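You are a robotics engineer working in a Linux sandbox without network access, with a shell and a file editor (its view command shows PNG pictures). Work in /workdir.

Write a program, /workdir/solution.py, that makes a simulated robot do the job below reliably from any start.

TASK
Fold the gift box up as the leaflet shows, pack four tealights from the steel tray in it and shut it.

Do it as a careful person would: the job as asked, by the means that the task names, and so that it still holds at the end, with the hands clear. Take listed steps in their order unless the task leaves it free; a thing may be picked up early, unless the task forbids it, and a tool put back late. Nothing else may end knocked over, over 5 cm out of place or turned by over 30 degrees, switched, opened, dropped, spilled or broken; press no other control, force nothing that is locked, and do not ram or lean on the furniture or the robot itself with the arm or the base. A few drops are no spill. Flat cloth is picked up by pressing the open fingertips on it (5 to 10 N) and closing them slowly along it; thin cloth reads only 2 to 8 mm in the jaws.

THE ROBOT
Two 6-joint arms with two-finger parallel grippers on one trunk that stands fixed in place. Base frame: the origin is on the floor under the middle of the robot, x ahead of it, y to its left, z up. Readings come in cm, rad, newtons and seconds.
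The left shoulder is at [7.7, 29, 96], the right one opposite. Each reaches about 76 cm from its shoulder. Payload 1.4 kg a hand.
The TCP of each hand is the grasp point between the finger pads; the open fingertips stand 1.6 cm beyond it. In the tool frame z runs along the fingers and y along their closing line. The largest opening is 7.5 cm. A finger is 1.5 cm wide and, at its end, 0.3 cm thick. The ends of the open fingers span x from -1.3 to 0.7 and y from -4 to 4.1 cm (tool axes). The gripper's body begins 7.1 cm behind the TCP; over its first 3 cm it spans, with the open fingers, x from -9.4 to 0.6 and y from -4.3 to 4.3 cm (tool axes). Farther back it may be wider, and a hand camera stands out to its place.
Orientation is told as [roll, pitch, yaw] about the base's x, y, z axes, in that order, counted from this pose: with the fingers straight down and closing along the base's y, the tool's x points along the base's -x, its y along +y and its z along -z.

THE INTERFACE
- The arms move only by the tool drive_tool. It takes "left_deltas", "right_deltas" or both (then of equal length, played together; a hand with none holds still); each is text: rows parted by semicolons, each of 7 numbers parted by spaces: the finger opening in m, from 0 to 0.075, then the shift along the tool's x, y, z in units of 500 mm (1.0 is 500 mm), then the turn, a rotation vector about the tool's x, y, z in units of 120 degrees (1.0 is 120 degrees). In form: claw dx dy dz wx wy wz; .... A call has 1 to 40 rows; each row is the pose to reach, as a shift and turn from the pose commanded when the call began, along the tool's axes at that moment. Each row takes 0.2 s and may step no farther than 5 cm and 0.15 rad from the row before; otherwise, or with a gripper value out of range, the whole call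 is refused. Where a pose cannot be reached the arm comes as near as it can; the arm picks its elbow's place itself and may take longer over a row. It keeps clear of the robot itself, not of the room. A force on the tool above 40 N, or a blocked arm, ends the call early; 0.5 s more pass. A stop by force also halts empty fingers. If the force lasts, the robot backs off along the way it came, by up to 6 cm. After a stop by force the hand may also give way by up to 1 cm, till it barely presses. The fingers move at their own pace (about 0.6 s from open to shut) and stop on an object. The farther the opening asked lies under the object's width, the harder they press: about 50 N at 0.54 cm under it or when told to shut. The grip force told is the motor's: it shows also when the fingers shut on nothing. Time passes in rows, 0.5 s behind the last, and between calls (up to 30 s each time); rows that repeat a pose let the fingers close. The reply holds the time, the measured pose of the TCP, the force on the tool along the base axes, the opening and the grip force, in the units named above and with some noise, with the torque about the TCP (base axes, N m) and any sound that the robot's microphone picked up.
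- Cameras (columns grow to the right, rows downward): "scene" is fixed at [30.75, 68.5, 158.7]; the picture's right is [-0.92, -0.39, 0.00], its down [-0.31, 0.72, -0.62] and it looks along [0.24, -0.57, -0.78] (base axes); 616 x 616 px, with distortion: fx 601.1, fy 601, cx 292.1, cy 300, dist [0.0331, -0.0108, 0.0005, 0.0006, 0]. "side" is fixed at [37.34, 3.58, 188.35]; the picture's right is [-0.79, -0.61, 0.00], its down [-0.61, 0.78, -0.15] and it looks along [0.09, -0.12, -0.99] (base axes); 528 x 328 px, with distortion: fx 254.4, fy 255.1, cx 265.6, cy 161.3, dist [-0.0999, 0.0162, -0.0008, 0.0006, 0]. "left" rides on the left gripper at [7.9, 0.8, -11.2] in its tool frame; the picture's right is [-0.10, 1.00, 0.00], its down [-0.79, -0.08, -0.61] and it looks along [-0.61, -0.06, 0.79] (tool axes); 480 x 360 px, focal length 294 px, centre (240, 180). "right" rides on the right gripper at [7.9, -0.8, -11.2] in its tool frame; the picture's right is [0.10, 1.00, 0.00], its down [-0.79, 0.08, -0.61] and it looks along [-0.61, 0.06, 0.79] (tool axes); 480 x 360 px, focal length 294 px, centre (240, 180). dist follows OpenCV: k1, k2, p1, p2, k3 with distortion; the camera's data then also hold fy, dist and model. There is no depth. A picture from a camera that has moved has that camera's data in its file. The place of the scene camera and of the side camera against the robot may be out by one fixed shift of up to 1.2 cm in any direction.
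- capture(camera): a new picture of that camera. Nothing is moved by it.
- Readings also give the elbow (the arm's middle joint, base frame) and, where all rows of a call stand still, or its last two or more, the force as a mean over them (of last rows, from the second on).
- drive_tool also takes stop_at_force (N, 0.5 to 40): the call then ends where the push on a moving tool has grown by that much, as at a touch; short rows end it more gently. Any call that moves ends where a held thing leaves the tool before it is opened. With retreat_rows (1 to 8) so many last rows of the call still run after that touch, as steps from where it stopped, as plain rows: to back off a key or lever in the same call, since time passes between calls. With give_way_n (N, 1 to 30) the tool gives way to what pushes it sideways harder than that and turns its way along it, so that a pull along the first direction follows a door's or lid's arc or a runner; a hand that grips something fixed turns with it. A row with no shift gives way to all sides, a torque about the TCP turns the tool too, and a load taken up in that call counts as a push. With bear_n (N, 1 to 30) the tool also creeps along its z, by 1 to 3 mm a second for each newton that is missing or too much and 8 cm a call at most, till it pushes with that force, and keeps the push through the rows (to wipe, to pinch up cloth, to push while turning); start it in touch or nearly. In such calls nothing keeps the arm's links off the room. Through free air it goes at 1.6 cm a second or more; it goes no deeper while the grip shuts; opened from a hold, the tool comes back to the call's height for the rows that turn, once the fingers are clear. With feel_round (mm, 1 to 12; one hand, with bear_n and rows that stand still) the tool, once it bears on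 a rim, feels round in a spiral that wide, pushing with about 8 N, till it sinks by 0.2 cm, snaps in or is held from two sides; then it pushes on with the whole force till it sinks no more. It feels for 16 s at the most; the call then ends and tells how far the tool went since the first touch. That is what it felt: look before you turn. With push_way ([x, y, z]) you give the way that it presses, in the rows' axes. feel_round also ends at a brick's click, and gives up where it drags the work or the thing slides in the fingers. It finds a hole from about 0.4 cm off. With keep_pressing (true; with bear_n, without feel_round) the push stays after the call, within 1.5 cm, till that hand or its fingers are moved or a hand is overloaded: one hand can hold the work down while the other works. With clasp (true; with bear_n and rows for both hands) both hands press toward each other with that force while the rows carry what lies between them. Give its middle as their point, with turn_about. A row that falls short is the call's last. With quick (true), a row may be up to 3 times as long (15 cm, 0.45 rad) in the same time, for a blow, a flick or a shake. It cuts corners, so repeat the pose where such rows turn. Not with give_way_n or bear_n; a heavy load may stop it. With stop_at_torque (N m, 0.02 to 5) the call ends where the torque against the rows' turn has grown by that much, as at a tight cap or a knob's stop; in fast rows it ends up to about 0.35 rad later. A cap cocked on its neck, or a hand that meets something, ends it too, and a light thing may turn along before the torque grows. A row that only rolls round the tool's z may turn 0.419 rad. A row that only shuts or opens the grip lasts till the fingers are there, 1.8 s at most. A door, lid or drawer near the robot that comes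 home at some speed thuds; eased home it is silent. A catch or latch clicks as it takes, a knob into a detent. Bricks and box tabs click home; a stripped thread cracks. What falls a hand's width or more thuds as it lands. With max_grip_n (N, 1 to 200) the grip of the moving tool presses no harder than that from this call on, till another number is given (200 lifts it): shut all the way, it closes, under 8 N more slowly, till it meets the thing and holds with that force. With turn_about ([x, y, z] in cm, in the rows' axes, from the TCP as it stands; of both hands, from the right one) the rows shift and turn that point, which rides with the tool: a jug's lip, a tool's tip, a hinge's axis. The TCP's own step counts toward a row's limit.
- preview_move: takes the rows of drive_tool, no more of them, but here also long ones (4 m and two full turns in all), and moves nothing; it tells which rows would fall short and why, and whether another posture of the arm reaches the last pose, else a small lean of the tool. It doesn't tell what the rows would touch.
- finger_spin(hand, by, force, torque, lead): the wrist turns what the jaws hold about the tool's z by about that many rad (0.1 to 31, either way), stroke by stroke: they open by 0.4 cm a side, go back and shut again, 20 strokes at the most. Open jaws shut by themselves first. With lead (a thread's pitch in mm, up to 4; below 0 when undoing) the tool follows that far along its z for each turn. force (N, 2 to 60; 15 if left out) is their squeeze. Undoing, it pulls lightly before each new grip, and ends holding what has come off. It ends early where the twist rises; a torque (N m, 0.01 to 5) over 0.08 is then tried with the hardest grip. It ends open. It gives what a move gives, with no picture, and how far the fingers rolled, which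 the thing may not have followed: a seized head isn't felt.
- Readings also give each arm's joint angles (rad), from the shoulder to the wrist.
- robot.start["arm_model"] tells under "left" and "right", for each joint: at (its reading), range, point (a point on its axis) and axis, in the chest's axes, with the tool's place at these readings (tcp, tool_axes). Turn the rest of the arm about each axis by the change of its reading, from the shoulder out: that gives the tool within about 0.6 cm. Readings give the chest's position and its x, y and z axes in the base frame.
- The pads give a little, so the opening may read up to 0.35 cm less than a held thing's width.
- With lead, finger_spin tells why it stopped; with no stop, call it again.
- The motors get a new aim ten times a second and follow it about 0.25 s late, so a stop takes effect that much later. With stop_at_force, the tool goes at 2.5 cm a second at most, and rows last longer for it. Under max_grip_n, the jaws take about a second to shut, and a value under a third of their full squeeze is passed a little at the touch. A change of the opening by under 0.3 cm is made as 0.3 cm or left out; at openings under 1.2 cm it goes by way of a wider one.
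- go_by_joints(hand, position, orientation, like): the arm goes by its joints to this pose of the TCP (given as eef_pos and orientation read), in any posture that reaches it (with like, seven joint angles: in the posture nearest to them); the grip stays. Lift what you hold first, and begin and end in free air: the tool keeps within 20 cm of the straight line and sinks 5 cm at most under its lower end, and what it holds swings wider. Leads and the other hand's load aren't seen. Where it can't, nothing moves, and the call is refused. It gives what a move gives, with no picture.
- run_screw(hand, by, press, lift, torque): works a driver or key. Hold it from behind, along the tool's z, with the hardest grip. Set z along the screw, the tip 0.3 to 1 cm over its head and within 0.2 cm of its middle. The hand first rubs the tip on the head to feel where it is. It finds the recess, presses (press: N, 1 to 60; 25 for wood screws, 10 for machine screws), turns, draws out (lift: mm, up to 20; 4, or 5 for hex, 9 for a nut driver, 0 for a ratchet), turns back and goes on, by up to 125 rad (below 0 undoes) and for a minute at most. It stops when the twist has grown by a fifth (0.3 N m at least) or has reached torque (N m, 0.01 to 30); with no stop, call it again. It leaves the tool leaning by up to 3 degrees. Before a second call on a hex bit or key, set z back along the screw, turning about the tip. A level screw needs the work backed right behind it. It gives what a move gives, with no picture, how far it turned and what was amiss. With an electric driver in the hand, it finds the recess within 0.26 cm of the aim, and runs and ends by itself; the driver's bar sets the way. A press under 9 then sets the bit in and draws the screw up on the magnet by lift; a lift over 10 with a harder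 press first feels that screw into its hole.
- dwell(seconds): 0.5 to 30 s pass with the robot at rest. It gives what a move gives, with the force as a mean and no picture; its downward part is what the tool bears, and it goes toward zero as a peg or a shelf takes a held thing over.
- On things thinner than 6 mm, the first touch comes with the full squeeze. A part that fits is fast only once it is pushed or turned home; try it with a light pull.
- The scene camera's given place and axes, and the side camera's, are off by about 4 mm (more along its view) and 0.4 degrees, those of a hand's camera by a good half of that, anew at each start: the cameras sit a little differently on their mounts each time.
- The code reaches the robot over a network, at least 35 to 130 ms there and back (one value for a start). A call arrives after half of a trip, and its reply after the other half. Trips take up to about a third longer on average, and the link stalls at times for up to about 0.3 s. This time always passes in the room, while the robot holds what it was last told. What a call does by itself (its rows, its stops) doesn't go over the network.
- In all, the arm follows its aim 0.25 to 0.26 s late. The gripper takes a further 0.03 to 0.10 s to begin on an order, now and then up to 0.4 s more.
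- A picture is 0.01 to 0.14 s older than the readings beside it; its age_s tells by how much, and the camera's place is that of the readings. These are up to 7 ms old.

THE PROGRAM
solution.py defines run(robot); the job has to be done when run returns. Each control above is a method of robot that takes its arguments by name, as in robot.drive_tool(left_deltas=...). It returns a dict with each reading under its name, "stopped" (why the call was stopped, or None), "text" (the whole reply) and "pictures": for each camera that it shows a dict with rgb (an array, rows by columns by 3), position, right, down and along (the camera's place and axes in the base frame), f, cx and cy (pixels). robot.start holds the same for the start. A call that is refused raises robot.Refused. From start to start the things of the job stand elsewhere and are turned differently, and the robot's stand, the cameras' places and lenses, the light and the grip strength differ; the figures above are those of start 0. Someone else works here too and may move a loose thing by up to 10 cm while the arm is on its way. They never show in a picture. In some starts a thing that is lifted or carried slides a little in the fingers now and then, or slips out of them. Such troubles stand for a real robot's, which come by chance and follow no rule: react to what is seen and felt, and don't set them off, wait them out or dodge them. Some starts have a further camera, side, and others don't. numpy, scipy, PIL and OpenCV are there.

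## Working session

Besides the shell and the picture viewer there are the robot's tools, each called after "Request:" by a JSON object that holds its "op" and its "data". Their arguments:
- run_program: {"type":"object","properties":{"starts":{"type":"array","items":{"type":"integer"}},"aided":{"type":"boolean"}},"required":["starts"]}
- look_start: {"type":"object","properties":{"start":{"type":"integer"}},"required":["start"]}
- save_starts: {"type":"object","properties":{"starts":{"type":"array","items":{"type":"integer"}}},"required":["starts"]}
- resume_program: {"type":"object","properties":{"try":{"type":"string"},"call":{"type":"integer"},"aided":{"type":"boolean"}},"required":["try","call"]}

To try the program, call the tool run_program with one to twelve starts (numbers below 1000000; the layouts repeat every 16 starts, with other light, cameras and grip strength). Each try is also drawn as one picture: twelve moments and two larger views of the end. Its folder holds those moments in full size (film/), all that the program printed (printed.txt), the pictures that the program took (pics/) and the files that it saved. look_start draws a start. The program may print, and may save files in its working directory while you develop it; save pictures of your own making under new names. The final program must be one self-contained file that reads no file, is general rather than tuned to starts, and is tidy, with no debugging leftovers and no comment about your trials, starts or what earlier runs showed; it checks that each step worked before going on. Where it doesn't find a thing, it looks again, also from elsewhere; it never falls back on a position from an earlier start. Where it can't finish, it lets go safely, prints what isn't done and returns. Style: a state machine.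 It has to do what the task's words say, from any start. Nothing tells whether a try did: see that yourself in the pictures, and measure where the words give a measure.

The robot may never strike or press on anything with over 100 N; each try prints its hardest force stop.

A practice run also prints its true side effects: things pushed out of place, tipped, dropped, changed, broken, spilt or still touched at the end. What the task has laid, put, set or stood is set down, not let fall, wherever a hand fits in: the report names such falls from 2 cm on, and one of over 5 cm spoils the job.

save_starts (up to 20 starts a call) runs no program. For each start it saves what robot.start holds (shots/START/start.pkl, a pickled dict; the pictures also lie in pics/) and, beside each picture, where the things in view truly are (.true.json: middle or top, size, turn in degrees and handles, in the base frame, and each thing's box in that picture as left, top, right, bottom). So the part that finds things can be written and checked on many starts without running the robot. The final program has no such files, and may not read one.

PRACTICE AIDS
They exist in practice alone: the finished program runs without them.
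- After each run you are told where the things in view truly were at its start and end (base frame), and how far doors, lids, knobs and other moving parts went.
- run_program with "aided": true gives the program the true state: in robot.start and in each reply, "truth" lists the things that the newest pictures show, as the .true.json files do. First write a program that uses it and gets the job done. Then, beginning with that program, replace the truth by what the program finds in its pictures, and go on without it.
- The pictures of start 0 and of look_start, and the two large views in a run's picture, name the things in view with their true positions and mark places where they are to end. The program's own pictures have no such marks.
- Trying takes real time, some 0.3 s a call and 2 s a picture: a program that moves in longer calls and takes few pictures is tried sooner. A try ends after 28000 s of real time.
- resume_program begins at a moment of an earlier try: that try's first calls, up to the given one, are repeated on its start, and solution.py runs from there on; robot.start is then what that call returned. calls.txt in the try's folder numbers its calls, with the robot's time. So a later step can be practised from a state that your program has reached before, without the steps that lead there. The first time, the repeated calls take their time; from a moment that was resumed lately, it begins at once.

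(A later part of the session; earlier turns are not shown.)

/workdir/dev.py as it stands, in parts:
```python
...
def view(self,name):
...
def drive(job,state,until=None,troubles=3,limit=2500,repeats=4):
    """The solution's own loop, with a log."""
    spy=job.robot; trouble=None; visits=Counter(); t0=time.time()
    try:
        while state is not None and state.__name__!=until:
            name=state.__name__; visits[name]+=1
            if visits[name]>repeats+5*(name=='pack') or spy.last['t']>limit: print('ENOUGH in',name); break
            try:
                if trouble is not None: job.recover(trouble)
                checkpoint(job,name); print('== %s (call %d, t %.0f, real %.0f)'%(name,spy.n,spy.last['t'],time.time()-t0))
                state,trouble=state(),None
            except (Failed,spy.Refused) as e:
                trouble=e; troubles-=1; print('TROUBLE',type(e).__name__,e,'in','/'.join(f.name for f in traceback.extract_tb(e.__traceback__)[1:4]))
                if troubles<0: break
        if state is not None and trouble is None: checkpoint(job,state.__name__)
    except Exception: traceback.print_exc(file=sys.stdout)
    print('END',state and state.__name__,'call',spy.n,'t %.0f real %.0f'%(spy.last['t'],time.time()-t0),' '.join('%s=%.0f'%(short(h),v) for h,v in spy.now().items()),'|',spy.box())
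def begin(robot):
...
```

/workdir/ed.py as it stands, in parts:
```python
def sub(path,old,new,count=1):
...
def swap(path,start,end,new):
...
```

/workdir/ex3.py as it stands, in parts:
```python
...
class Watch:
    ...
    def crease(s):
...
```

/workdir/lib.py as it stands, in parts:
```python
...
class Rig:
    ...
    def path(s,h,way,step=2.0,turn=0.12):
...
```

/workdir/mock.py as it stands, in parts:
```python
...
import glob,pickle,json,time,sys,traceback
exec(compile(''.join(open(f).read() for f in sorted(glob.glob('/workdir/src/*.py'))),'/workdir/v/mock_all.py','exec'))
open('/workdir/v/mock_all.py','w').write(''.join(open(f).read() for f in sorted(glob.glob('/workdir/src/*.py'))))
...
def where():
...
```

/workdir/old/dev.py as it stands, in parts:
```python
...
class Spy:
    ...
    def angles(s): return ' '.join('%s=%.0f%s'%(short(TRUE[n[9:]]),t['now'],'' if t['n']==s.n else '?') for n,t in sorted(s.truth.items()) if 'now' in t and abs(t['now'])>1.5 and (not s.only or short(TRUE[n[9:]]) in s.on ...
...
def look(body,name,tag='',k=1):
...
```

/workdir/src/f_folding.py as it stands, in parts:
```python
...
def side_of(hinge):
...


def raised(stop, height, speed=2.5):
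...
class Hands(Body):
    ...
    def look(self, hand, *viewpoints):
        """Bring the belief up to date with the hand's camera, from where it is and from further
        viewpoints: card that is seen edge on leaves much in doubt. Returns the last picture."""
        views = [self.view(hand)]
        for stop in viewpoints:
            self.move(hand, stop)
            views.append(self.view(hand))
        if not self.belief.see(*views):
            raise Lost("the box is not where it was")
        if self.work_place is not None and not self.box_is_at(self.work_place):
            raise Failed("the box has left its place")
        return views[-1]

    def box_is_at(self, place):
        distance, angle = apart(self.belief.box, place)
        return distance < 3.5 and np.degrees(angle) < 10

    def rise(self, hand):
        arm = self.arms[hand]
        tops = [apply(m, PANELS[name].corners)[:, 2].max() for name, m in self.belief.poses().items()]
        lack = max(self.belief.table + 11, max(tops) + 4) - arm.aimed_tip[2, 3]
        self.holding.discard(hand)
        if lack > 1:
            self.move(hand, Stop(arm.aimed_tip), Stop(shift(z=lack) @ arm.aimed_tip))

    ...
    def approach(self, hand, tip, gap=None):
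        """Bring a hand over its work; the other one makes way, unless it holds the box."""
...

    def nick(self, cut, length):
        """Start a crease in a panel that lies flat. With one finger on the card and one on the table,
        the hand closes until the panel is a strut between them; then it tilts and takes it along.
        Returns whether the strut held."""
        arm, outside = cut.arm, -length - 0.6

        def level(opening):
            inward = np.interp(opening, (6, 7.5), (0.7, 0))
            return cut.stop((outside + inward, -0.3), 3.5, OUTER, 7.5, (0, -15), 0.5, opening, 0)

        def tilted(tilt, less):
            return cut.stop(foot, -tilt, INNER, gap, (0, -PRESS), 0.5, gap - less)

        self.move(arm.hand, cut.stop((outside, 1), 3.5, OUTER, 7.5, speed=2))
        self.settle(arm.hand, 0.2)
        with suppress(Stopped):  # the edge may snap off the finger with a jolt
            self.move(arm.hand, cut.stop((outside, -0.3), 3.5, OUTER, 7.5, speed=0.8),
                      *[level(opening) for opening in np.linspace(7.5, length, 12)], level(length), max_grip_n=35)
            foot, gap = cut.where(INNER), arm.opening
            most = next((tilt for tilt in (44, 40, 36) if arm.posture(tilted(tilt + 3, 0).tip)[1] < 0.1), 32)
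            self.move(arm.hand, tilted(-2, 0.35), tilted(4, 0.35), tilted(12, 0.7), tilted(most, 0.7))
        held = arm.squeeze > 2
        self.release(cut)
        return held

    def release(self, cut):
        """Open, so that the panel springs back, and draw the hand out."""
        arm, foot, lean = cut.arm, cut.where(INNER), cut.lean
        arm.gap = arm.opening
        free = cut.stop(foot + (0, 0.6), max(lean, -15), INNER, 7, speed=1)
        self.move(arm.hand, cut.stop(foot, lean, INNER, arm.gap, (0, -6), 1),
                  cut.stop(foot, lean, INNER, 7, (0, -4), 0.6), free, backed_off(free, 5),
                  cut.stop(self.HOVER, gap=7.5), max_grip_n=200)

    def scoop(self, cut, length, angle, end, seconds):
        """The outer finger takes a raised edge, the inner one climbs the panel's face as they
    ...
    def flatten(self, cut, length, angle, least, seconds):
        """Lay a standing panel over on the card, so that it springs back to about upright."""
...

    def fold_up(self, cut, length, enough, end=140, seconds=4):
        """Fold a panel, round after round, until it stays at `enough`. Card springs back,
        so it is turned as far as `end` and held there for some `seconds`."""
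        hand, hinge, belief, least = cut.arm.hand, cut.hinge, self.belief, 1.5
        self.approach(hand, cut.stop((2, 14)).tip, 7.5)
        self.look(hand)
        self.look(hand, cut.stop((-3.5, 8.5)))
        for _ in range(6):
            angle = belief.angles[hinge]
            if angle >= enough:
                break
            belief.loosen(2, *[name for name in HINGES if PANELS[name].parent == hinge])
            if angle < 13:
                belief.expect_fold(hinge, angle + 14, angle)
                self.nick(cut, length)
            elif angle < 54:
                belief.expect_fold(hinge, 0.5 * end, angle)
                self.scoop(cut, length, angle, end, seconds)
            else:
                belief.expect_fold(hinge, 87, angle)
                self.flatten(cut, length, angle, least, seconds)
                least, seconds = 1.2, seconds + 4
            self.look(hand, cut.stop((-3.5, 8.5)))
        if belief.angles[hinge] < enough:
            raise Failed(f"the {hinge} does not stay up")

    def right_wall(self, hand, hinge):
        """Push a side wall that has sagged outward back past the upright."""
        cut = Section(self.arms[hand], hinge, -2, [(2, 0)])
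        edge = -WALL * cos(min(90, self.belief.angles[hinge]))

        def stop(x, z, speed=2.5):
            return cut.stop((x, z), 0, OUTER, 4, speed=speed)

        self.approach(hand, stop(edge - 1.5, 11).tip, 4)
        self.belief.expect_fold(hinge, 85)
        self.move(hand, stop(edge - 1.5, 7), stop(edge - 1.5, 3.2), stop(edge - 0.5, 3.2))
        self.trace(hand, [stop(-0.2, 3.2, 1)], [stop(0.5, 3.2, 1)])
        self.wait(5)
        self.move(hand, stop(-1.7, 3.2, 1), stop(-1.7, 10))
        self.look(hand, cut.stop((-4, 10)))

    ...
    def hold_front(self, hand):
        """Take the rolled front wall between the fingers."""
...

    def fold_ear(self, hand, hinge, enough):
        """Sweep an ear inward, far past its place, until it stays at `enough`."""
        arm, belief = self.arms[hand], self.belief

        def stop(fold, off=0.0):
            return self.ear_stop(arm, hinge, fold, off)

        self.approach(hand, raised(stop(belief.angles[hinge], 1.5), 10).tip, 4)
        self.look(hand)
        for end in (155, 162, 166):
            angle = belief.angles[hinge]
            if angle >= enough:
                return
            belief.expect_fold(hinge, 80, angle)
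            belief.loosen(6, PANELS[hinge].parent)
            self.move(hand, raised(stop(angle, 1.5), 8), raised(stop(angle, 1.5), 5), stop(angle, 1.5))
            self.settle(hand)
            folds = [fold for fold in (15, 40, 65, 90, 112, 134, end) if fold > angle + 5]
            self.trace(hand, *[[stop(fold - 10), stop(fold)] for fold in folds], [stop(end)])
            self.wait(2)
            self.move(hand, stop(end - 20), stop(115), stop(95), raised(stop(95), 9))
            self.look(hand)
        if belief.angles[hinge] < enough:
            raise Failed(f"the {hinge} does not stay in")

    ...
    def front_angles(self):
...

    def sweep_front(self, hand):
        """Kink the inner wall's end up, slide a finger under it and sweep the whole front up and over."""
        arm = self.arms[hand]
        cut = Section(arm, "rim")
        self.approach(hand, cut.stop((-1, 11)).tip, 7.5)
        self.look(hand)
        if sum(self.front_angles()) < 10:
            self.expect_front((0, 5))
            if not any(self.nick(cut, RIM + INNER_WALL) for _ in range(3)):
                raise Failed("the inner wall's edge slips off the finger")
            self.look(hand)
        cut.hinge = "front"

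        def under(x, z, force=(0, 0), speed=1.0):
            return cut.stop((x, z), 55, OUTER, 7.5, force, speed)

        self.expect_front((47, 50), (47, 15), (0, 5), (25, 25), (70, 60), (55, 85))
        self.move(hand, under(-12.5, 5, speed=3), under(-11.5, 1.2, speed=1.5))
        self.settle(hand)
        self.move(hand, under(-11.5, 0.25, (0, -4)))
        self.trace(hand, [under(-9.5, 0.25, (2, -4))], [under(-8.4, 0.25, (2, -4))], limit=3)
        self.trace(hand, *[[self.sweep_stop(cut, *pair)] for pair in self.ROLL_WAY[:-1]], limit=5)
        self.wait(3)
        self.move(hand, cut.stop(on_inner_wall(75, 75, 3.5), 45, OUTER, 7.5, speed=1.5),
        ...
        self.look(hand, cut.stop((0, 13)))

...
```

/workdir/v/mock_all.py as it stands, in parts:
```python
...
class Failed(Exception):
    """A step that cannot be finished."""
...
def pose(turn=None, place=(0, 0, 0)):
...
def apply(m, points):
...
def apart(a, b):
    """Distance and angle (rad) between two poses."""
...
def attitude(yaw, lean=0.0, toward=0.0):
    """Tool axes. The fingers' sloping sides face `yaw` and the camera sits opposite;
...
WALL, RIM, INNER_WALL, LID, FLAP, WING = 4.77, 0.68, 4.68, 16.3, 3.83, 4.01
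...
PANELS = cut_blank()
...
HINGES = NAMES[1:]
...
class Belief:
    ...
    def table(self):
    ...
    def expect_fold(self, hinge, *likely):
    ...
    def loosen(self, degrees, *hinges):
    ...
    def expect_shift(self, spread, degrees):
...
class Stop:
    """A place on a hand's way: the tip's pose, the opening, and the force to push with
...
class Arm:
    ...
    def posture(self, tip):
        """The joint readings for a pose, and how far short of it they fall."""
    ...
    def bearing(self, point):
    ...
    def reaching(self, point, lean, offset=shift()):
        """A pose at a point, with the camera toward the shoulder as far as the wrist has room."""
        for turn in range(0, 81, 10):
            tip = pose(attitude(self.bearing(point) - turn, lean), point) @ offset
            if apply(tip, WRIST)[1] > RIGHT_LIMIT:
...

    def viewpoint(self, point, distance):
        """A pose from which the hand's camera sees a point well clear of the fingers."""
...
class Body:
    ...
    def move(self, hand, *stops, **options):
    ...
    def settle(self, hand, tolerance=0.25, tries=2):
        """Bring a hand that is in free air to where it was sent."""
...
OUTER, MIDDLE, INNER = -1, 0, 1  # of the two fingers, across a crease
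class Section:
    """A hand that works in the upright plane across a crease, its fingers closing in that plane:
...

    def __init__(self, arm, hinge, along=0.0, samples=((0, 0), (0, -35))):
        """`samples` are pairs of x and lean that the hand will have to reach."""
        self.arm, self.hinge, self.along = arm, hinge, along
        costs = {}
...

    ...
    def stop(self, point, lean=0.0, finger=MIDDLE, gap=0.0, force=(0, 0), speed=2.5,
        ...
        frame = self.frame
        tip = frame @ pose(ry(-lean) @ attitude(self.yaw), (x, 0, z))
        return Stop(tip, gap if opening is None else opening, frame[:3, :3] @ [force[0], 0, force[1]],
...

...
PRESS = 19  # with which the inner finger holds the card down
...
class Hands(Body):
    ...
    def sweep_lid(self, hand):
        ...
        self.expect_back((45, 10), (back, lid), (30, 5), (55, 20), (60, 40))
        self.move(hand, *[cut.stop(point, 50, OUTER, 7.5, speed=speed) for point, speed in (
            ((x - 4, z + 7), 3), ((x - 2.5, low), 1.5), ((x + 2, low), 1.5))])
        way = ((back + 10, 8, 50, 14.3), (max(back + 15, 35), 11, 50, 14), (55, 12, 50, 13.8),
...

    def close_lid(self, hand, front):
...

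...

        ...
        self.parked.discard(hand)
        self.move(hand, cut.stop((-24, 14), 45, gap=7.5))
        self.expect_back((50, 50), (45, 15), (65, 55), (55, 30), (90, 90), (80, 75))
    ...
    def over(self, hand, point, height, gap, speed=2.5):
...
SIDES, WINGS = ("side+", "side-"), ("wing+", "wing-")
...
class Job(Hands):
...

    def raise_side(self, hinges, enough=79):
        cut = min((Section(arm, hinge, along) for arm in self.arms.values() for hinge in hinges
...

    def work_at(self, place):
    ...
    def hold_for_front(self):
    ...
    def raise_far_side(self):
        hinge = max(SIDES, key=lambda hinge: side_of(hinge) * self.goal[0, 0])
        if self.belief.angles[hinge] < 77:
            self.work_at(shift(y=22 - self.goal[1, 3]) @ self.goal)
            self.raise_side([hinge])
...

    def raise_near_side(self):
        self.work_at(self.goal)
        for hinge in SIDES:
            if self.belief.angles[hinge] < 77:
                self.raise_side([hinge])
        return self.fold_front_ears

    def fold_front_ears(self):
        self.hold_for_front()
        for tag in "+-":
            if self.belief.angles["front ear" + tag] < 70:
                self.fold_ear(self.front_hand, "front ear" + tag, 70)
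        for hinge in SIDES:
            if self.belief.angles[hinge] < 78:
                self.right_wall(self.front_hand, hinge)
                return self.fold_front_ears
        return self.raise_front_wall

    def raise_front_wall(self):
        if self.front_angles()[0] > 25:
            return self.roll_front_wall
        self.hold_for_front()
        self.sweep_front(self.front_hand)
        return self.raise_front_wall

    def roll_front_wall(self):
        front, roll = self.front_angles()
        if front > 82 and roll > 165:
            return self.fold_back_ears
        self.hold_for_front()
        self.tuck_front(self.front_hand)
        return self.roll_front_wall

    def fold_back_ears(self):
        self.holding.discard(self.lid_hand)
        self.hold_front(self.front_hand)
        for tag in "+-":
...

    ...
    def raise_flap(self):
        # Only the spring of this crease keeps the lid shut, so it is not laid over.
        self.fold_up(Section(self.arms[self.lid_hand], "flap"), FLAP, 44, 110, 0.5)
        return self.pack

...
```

```bash
cd /workdir; cp -r src old/src_083; cat > /tmp/e1.py <<'EOF'
import sys; sys.path.insert(0,'/workdir')
from ed import *
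swap('f','    def nick(self','    def release(','''    def nick(self, cut, length, short=0.0, most=44):
        """Start a crease in a panel that lies flat. With one finger on the card and one on the table,
        the hand closes until the panel is a strut between them; then it tilts and takes it along.
        The inner finger stops so far `short` of the crease."""
        arm, outside, span = cut.arm, -length - 0.6 + 0.15 * short, length + short

        def level(opening):
            drawn = np.interp(opening, (span, span + 1.2), (0.55, 0))
            return cut.stop((outside - drawn, -0.3), 3.5, OUTER, 7.5, (0, -15), 0.5, opening, 0)

        def tilted(tilt, less):
            return cut.stop(foot, -tilt, INNER, gap, (0, -PRESS), 0.5, gap - less)

        self.move(arm.hand, cut.stop((outside, 1), 3.5, OUTER, 7.5, speed=2))
        self.settle(arm.hand, 0.2)
        with suppress(Stopped):  # the edge may snap off the finger with a jolt
            self.move(arm.hand, cut.stop((outside, -0.3), 3.5, OUTER, 7.5, speed=0.8),
                      *[level(opening) for opening in np.linspace(7.5, span, 12)], level(span), max_grip_n=35)
            foot, gap = cut.where(INNER), arm.opening
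            most = next((tilt for tilt in range(most, 30, -4) if arm.posture(tilted(tilt + 3, 0).tip)[1] < 0.1), 30)
            self.move(arm.hand, tilted(-2, 0.35), tilted(4, 0.35), tilted(12, 0.7), tilted(most, 0.7))
        self.release(cut)

''')
swap('f','    def fold_up(self','    def right_wall(','''    def fold_up(self, cut, length, enough, end=140, seconds=4):
        """Fold a panel, round after round, until it stays at `enough` or more rounds are of no use.
        Card springs back, so it is turned as far as `end` and held there for some `seconds`."""
        hand, hinge, belief, leasts = cut.arm.hand, cut.hinge, self.belief, [1.5, 1.2]
        self.approach(hand, cut.stop((2, 14)).tip, 7.5)
        self.look(hand)
        self.look(hand, cut.stop((-3.5, 8.5)))
        for _ in range(7):
            angle = belief.angles[hinge]
            if angle >= enough or not leasts:
                break
            belief.loosen(2, *[name for name in HINGES if PANELS[name].parent == hinge])
            if angle < 13:
                belief.expect_fold(hinge, angle + 14, angle)
                self.nick(cut, length)
            elif angle < 54:
                belief.expect_fold(hinge, 0.5 * end, angle)
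                self.scoop(cut, length, angle, end, seconds)
            else:
                belief.expect_fold(hinge, 87, angle)
                self.flatten(cut, length, angle, leasts.pop(0), seconds)
                seconds += 4
            self.look(hand, cut.stop((-3.5, 8.5)))
        if belief.angles[hinge] < enough - 7:
            raise Failed(f"the {hinge} does not stay up")

''')
swap('f','    def sweep_front(self','        def under(','''    def kink_rim(self, hand):
        """Raise the inner wall's end off the table. The crease that is bent first stays the softer
        one, and the tabs only reach their slots if that is the one next to the front wall."""
        cut = Section(self.arms[hand], "rim", aside=1.5)
        self.approach(hand, cut.stop((-1, 11)).tip, 7.5)
        self.look(hand)
        self.belief.guesses = [{"rim": rim, "inner": 0} for rim in (12, 0)]
        self.belief.expect_shift(0.8, 2)
        self.nick(cut, RIM + INNER_WALL, 0.8, 30)
        self.look(hand, cut.stop((-6, 8.5)))

    def sweep_front(self, hand):
        """Slide a finger under the inner wall's end and sweep the whole front up and over."""
        cut = Section(self.arms[hand], "front")
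        self.approach(hand, cut.stop((-6, 11)).tip, 7.5)
        self.look(hand)

''')
sub('f','''        views = [self.view(hand)]
        for stop in viewpoints:''','''        self.belief.loosen(1.5, *HINGES)
        views = [self.view(hand)]
        for stop in viewpoints:''')
sub('f','''        if self.work_place is not None and not self.box_is_at(self.work_place):''','''        if self.work_place is not None and not self.box_is_at(self.work_place, 6):''')
swap('f','    def box_is_at(','    def rise(','''    def box_is_at(self, place, tolerance=3):
        distance, angle = apart(self.belief.box, place)
        return distance < tolerance and np.degrees(angle) < 3 * tolerance

''')
sub('f','''            self.move(hand, stop(end - 20), stop(115), stop(95), raised(stop(95), 9))
            self.look(hand)
''','''            self.move(hand, stop(end - 20), stop(115), stop(95), raised(stop(95), 9))
            self.look(hand, self.over_end(hand, hinge))
''')
sub('f','''    def fold_ear(self''','''    def over_end(self, hand, hinge):
        """A viewpoint that shows one end of the box from aslant."""
        point = apply(self.belief.box, (0, -9 if "front" in hinge else 9, 2))
        return Stop(self.arms[hand].viewpoint(point, 27), speed=4)

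    def fold_ear(self''')
sub('e','''hinge, along=0.0, samples=((0, 0), (0, -35))):
        """`samples` are pairs of x and lean that the hand will have to reach."""
        self.arm, self.hinge, self.along = arm, hinge, along''','''hinge, along=0.0, samples=((0, 0), (0, -35)), aside=0.0):
        """`samples` are pairs of x and lean that the hand will have to reach. It stands `aside`
        toward its camera, to keep the fingers' sloping sides off a wall."""
        self.arm, self.hinge, self.along, self.aside = arm, hinge, along, aside''')
sub('e','attitude(self.yaw), (x, 0, z))','attitude(self.yaw), (x, self.aside * self.sense, z))')
sub('h','def raise_side(self, hinges, enough=79):','def raise_side(self, hinges, enough=84):')
sub('h','''        if self.belief.angles[hinge] < 77:
            self.work_at''','''        if self.belief.angles[hinge] < 84:
            self.work_at''')
sub('h','''        for hinge in SIDES:
            if self.belief.angles[hinge] < 77:
                self.raise_side([hinge])
        return self.fold_front_ears
''','''        hinge = min(SIDES, key=lambda hinge: side_of(hinge) * self.goal[0, 0])
        if self.belief.angles[hinge] < 84:
            self.raise_side([hinge])
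        return self.fold_front_ears
''')
swap('h','    def fold_front_ears(','    def roll_front_wall(','''    def fold_front_ears(self):
        self.hold_for_front()
        for tag in "+-":
            if self.belief.angles["front ear" + tag] < 70:
                self.fold_ear(self.front_hand, "front ear" + tag, 70)
        for hinge in SIDES:
            if self.belief.angles[hinge] < 83:
                self.right_wall(self.front_hand, hinge)
        if min(self.belief.angles["front ear" + tag] for tag in "+-") < 66:
            return self.fold_front_ears
        return self.raise_front_wall

    def raise_front_wall(self):
        front, roll = self.front_angles()
        if front > 25:
            return self.roll_front_wall
        if front + roll < 7:
            self.holding.clear()
            self.kink_rim(self.front_hand)
        else:
            self.hold_for_front()
            self.sweep_front(self.front_hand)
        return self.raise_front_wall

''')
sub('h','''        self.holding.discard(self.lid_hand)
        self.hold_front(self.front_hand)''','''        self.holding.clear()
        self.work_at(self.goal)
        self.hold_front(self.front_hand)''')
sub('h','Section(self.arms[self.lid_hand], "flap"), FLAP','Section(self.arms[self.lid_hand], "flap", aside=2.5), FLAP')
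sub('dev.py',"visits[name]>repeats+5*(name=='pack')","visits[name]>repeats+5*(name=='pack')+2*(name=='raise_front_wall')")
EOF
python /tmp/e1.py; cat > solution.py <<'EOF'
import sys; sys.path.insert(0,'/workdir')
import dev
def run(robot):
    job=dev.begin(robot); dev.drive(job,job.find_things,troubles=3,repeats=3)
EOF
cat mock.py | head -70; time python mock.py 0 2 2>&1 | tail -30
```

```text
"""Kinematic mock: catches exceptions, shortfalls and clearances."""
import glob,pickle,json,time,sys,traceback
exec(compile(''.join(open(f).read() for f in sorted(glob.glob('/workdir/src/*.py'))),'/workdir/v/mock_all.py','exec'))
open('/workdir/v/mock_all.py','w').write(''.join(open(f).read() for f in sorted(glob.glob('/workdir/src/*.py'))))
np.set_printoptions(linewidth=200,suppress=True,precision=1)
from collections import defaultdict
def where():
    st=[f.name for f in traceback.extract_stack() if f.filename.endswith('mock_all.py') and f.name not in('run','call','play','move','move_both','trace','steps','<dictcomp>','<listcomp>')]
    return '/'.join(st[:3])
class Fake:
    class Refused(Exception): pass
    def __init__(s,k):
        s.start=pickle.load(open(f'shots/{k}/start.pkl','rb')); st=s.start
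        chest=pose(np.array(st['chest axes']).T,st['chest position'])
        s.ch={h:Chain(st['arm_model'][h],chest) for h in HANDS}
        s.q={h:np.array(st[h+'_joint angles'])[JOINTS] for h in HANDS}; s.gap={h:7.5 for h in HANDS}
        s.cmd={h:s.ch[h].tip(s.q[h]) for h in HANDS}; s.n=0; s.t=0; s.pics=0; s.worst=defaultdict(dict); s.time=Counter()
        s.tr={}
        for f in glob.glob(f'shots/{k}/pics/*.true.json'):
            for t in json.load(open(f))['things']: s.tr[t['name']]=t
    def note(s,kind,v,lim,sign=1):
        if sign*v>sign*lim:
            w=where(); s.worst[w][kind]=sign*max(sign*v,sign*s.worst[w].get(kind,v))
    def reply(s):
        s.n+=1; r={'stopped':None,'text':''}
        for h in HANDS:
            q=s.job.arms[h].aim if hasattr(s,'job') else s.q[h]
            r[h+'_joint angles']=np.insert(q,2,0).tolist(); r[h+'_finger_gap']=s.gap[h]; r[h+'_grip_force']=10
        return r
    def check(s):
        sp={h:s.job.belief.arm_spheres(h,s.q[h]) for h in HANDS}
        s.note('arms',clearance(sp['left'],sp['right']),1.5,-1)
        if s.n>0: s.note('wrist_y',apply(s.ch['right'].tip(s.q['right']),WRIST)[1],-38.7,-1)
        for h in HANDS:
            c,r=sp[h]; c=c[:13]; r=r[:13]
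            d=np.linalg.norm(np.maximum(0,np.maximum([-20,-36,87]-c,c-[14.5,36,93])),axis=1)-r
            s.note('chest',d.min(),1.5,-1)
    def drive_tool(s,**a):
        rows={h:[np.array(r.split(),float) for r in a[h+'_deltas'].split(';')] for h in HANDS if h+'_deltas' in a}
        org={h:s.cmd[h]@inverse(TIP) for h in rows}; n=len(next(iter(rows.values()))); assert n<=40
        for i in range(n):
            for h in rows:
                r=rows[h][i]; m=org[h]@pose(rotation(r[4:]*np.radians(120)),r[1:4]*50)@TIP
                d,an=apart(m@inverse(TIP),s.cmd[h]@inverse(TIP)); assert d<5 and an<.15,(d,an)
                s.cmd[h]=m; s.q[h]=s.ch[h].solve(m,s.q[h],*s.ch[h].limits.T); d,an=apart(m,s.ch[h].tip(s.q[h])); s.note('cmdshort',d+10*an,0.3)
                s.gap[h]=r[0]*100
                if 'slide_tray' in where() and s.gap[h]<0.2: s.gap[h]=0.2
                if 'tealight' in where() and s.gap[h]<1: s.gap[h]=4.7
            s.check()
        dt=0.2*n+0.65; s.t+=dt; s.time[where().split('/')[0]]+=dt
        return s.reply()
    def go_by_joints(s,hand,position,orientation,like):
        q0=s.q[hand]; q1=np.array(like)[JOINTS]; be=s.job.belief
        for u in np.linspace(0,1,8):
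            s.q[hand]=q0+u*(q1-q0); s.check()
            c,r=be.arm_spheres(hand,s.q[hand]); card=np.vstack([apply(m,PANELS[n].samples) for n,m in be.poses().items()])
            s.note('swingcard',clearance((c,r),(card,0)),1.0,-1)
        s.cmd[hand]=s.ch[hand].tip(q1); s.job.arms[hand].aim=q1
        dt=1+np.abs(q1-q0).max()/0.7; s.t+=dt; s.time[where().split('/')[0]]+=dt
        return s.reply()
    def dwell(s,seconds): s.t+=seconds; s.time[where().split('/')[0]]+=seconds; return s.reply()
    def capture(s,camera): s.n+=1; s.pics+=1; return {'pictures':{camera:s.start['pictures'][camera]}}
_steps=Arm.steps
def steps(self,stops):
    out=_steps(self,stops); q=self.aim
    for st in stops:
        q=self.solve(st.tip,q); d,an=apart(st.tip,self.chain.tip(q)); F.note('short_cm',d,0.3); F.note('short_deg',np.degrees(an),4)
    return out
Arm.steps=steps
def see(self,*views):
Done.
== layout 0 calls 473 pics 108 robot s 720 cpu 10 goal [41.5  6. ]
     raise_near_side/raise_side/fold_up {'short_deg': 4.4}
     fold_back_ears/fold_ear {'arms': 1.4}
     pack/take_tealight {'wrist_y': -39.5}
     pack/take_tealight/grip {'wrist_y': -39.5}
     pack/set_tealight {'wrist_y': -39.5}
     raise_lid/lift_by_wing {'short_deg': 14.0}
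     raise_lid/sweep_lid {'wrist_y': -39.2}
     shut_lid/close_lid {'wrist_y': -40.0}
Done.
== layout 2 calls 474 pics 108 robot s 715 cpu 8 goal [36.7 -4.5]
     raise_far_side/work_at/carry {'short_deg': 6.3}
     raise_near_side/work_at/carry {'short_deg': 7.0}
     raise_front_wall/sweep_front {'wrist_y': -38.8}
     fold_back_ears/fold_ear {'arms': 1.4}
     pack/take_tealight {'chest': 0.1, 'wrist_y': -39.3}
     pack/take_tealight/grip {'wrist_y': -39.3}
     pack/set_tealight {'wrist_y': -39.4}
     raise_lid/lift_by_wing {'short_deg': 21.2}
{'find_things': 5, 'move_tray_aside': 19, 'raise_first_side': 45, 'raise_far_side': 32, 'raise_near_side': 75, 'fold_front_ears': 59, 'raise_front_wall': 58, 'roll_front_wall': 22, 'fold_back_ears': 62, 'raise_wings': 123, 'raise_flap': 38, 'pack': 90, 'raise_lid': 39, 'shut_lid': 23, 'return_tray': 19, 'check': 1}
real	0m19.017s
user	0m16.342s
sys	0m0.485s
```

```bash
cd /workdir; cat > /tmp/e2.py <<'EOF'
import sys; sys.path.insert(0,'/workdir')
from ed import *
sub('e','''        for turn in range(0, 81, 10):
            tip = pose(attitude(self.bearing(point) - turn, lean), point) @ offset''','''        for turn in range(0, 111, 10):
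            tip = pose(attitude(self.bearing(point) - min(turn, 80), lean + max(0, turn - 80) / 5), point) @ offset''')
sub('g','cut.stop((-24, 14), 45, gap=7.5)','cut.stop((-23, 15), 38, gap=7.5)')
sub('g','''        self.move(hand, *[cut.stop(point, 50, OUTER, 7.5, speed=speed) for point, speed in (
            ((x - 4, z + 7), 3), ((x - 2.5, low), 1.5), ((x + 2, low), 1.5))])''','''        self.move(hand, *[cut.stop(point, lean, OUTER, 7.5, speed=speed) for point, lean, speed in (
            ((x - 4, z + 7), 44, 3), ((x - 2.5, low), 50, 1.5), ((x + 2, low), 50, 1.5))])''')
EOF
python /tmp/e2.py; python mock.py 0 5 2>&1 | grep -v "^{"
```

```text
Done.
== layout 0 calls 473 pics 108 robot s 720 cpu 9 goal [41.5  6. ]
     raise_near_side/raise_side/fold_up {'short_deg': 4.4}
     fold_back_ears/fold_ear {'arms': 1.4}
     raise_lid/lift_by_wing {'short_deg': 14.0}
Done.
== layout 5 calls 478 pics 110 robot s 733 cpu 8 goal [36.7  6. ]
     raise_far_side/work_at/carry {'short_deg': 7.6}
     fold_back_ears/fold_ear {'arms': 1.4}
     pack/take_tealight {'chest': 0.3}
     raise_lid/lift_by_wing {'short_deg': 23.0}
```

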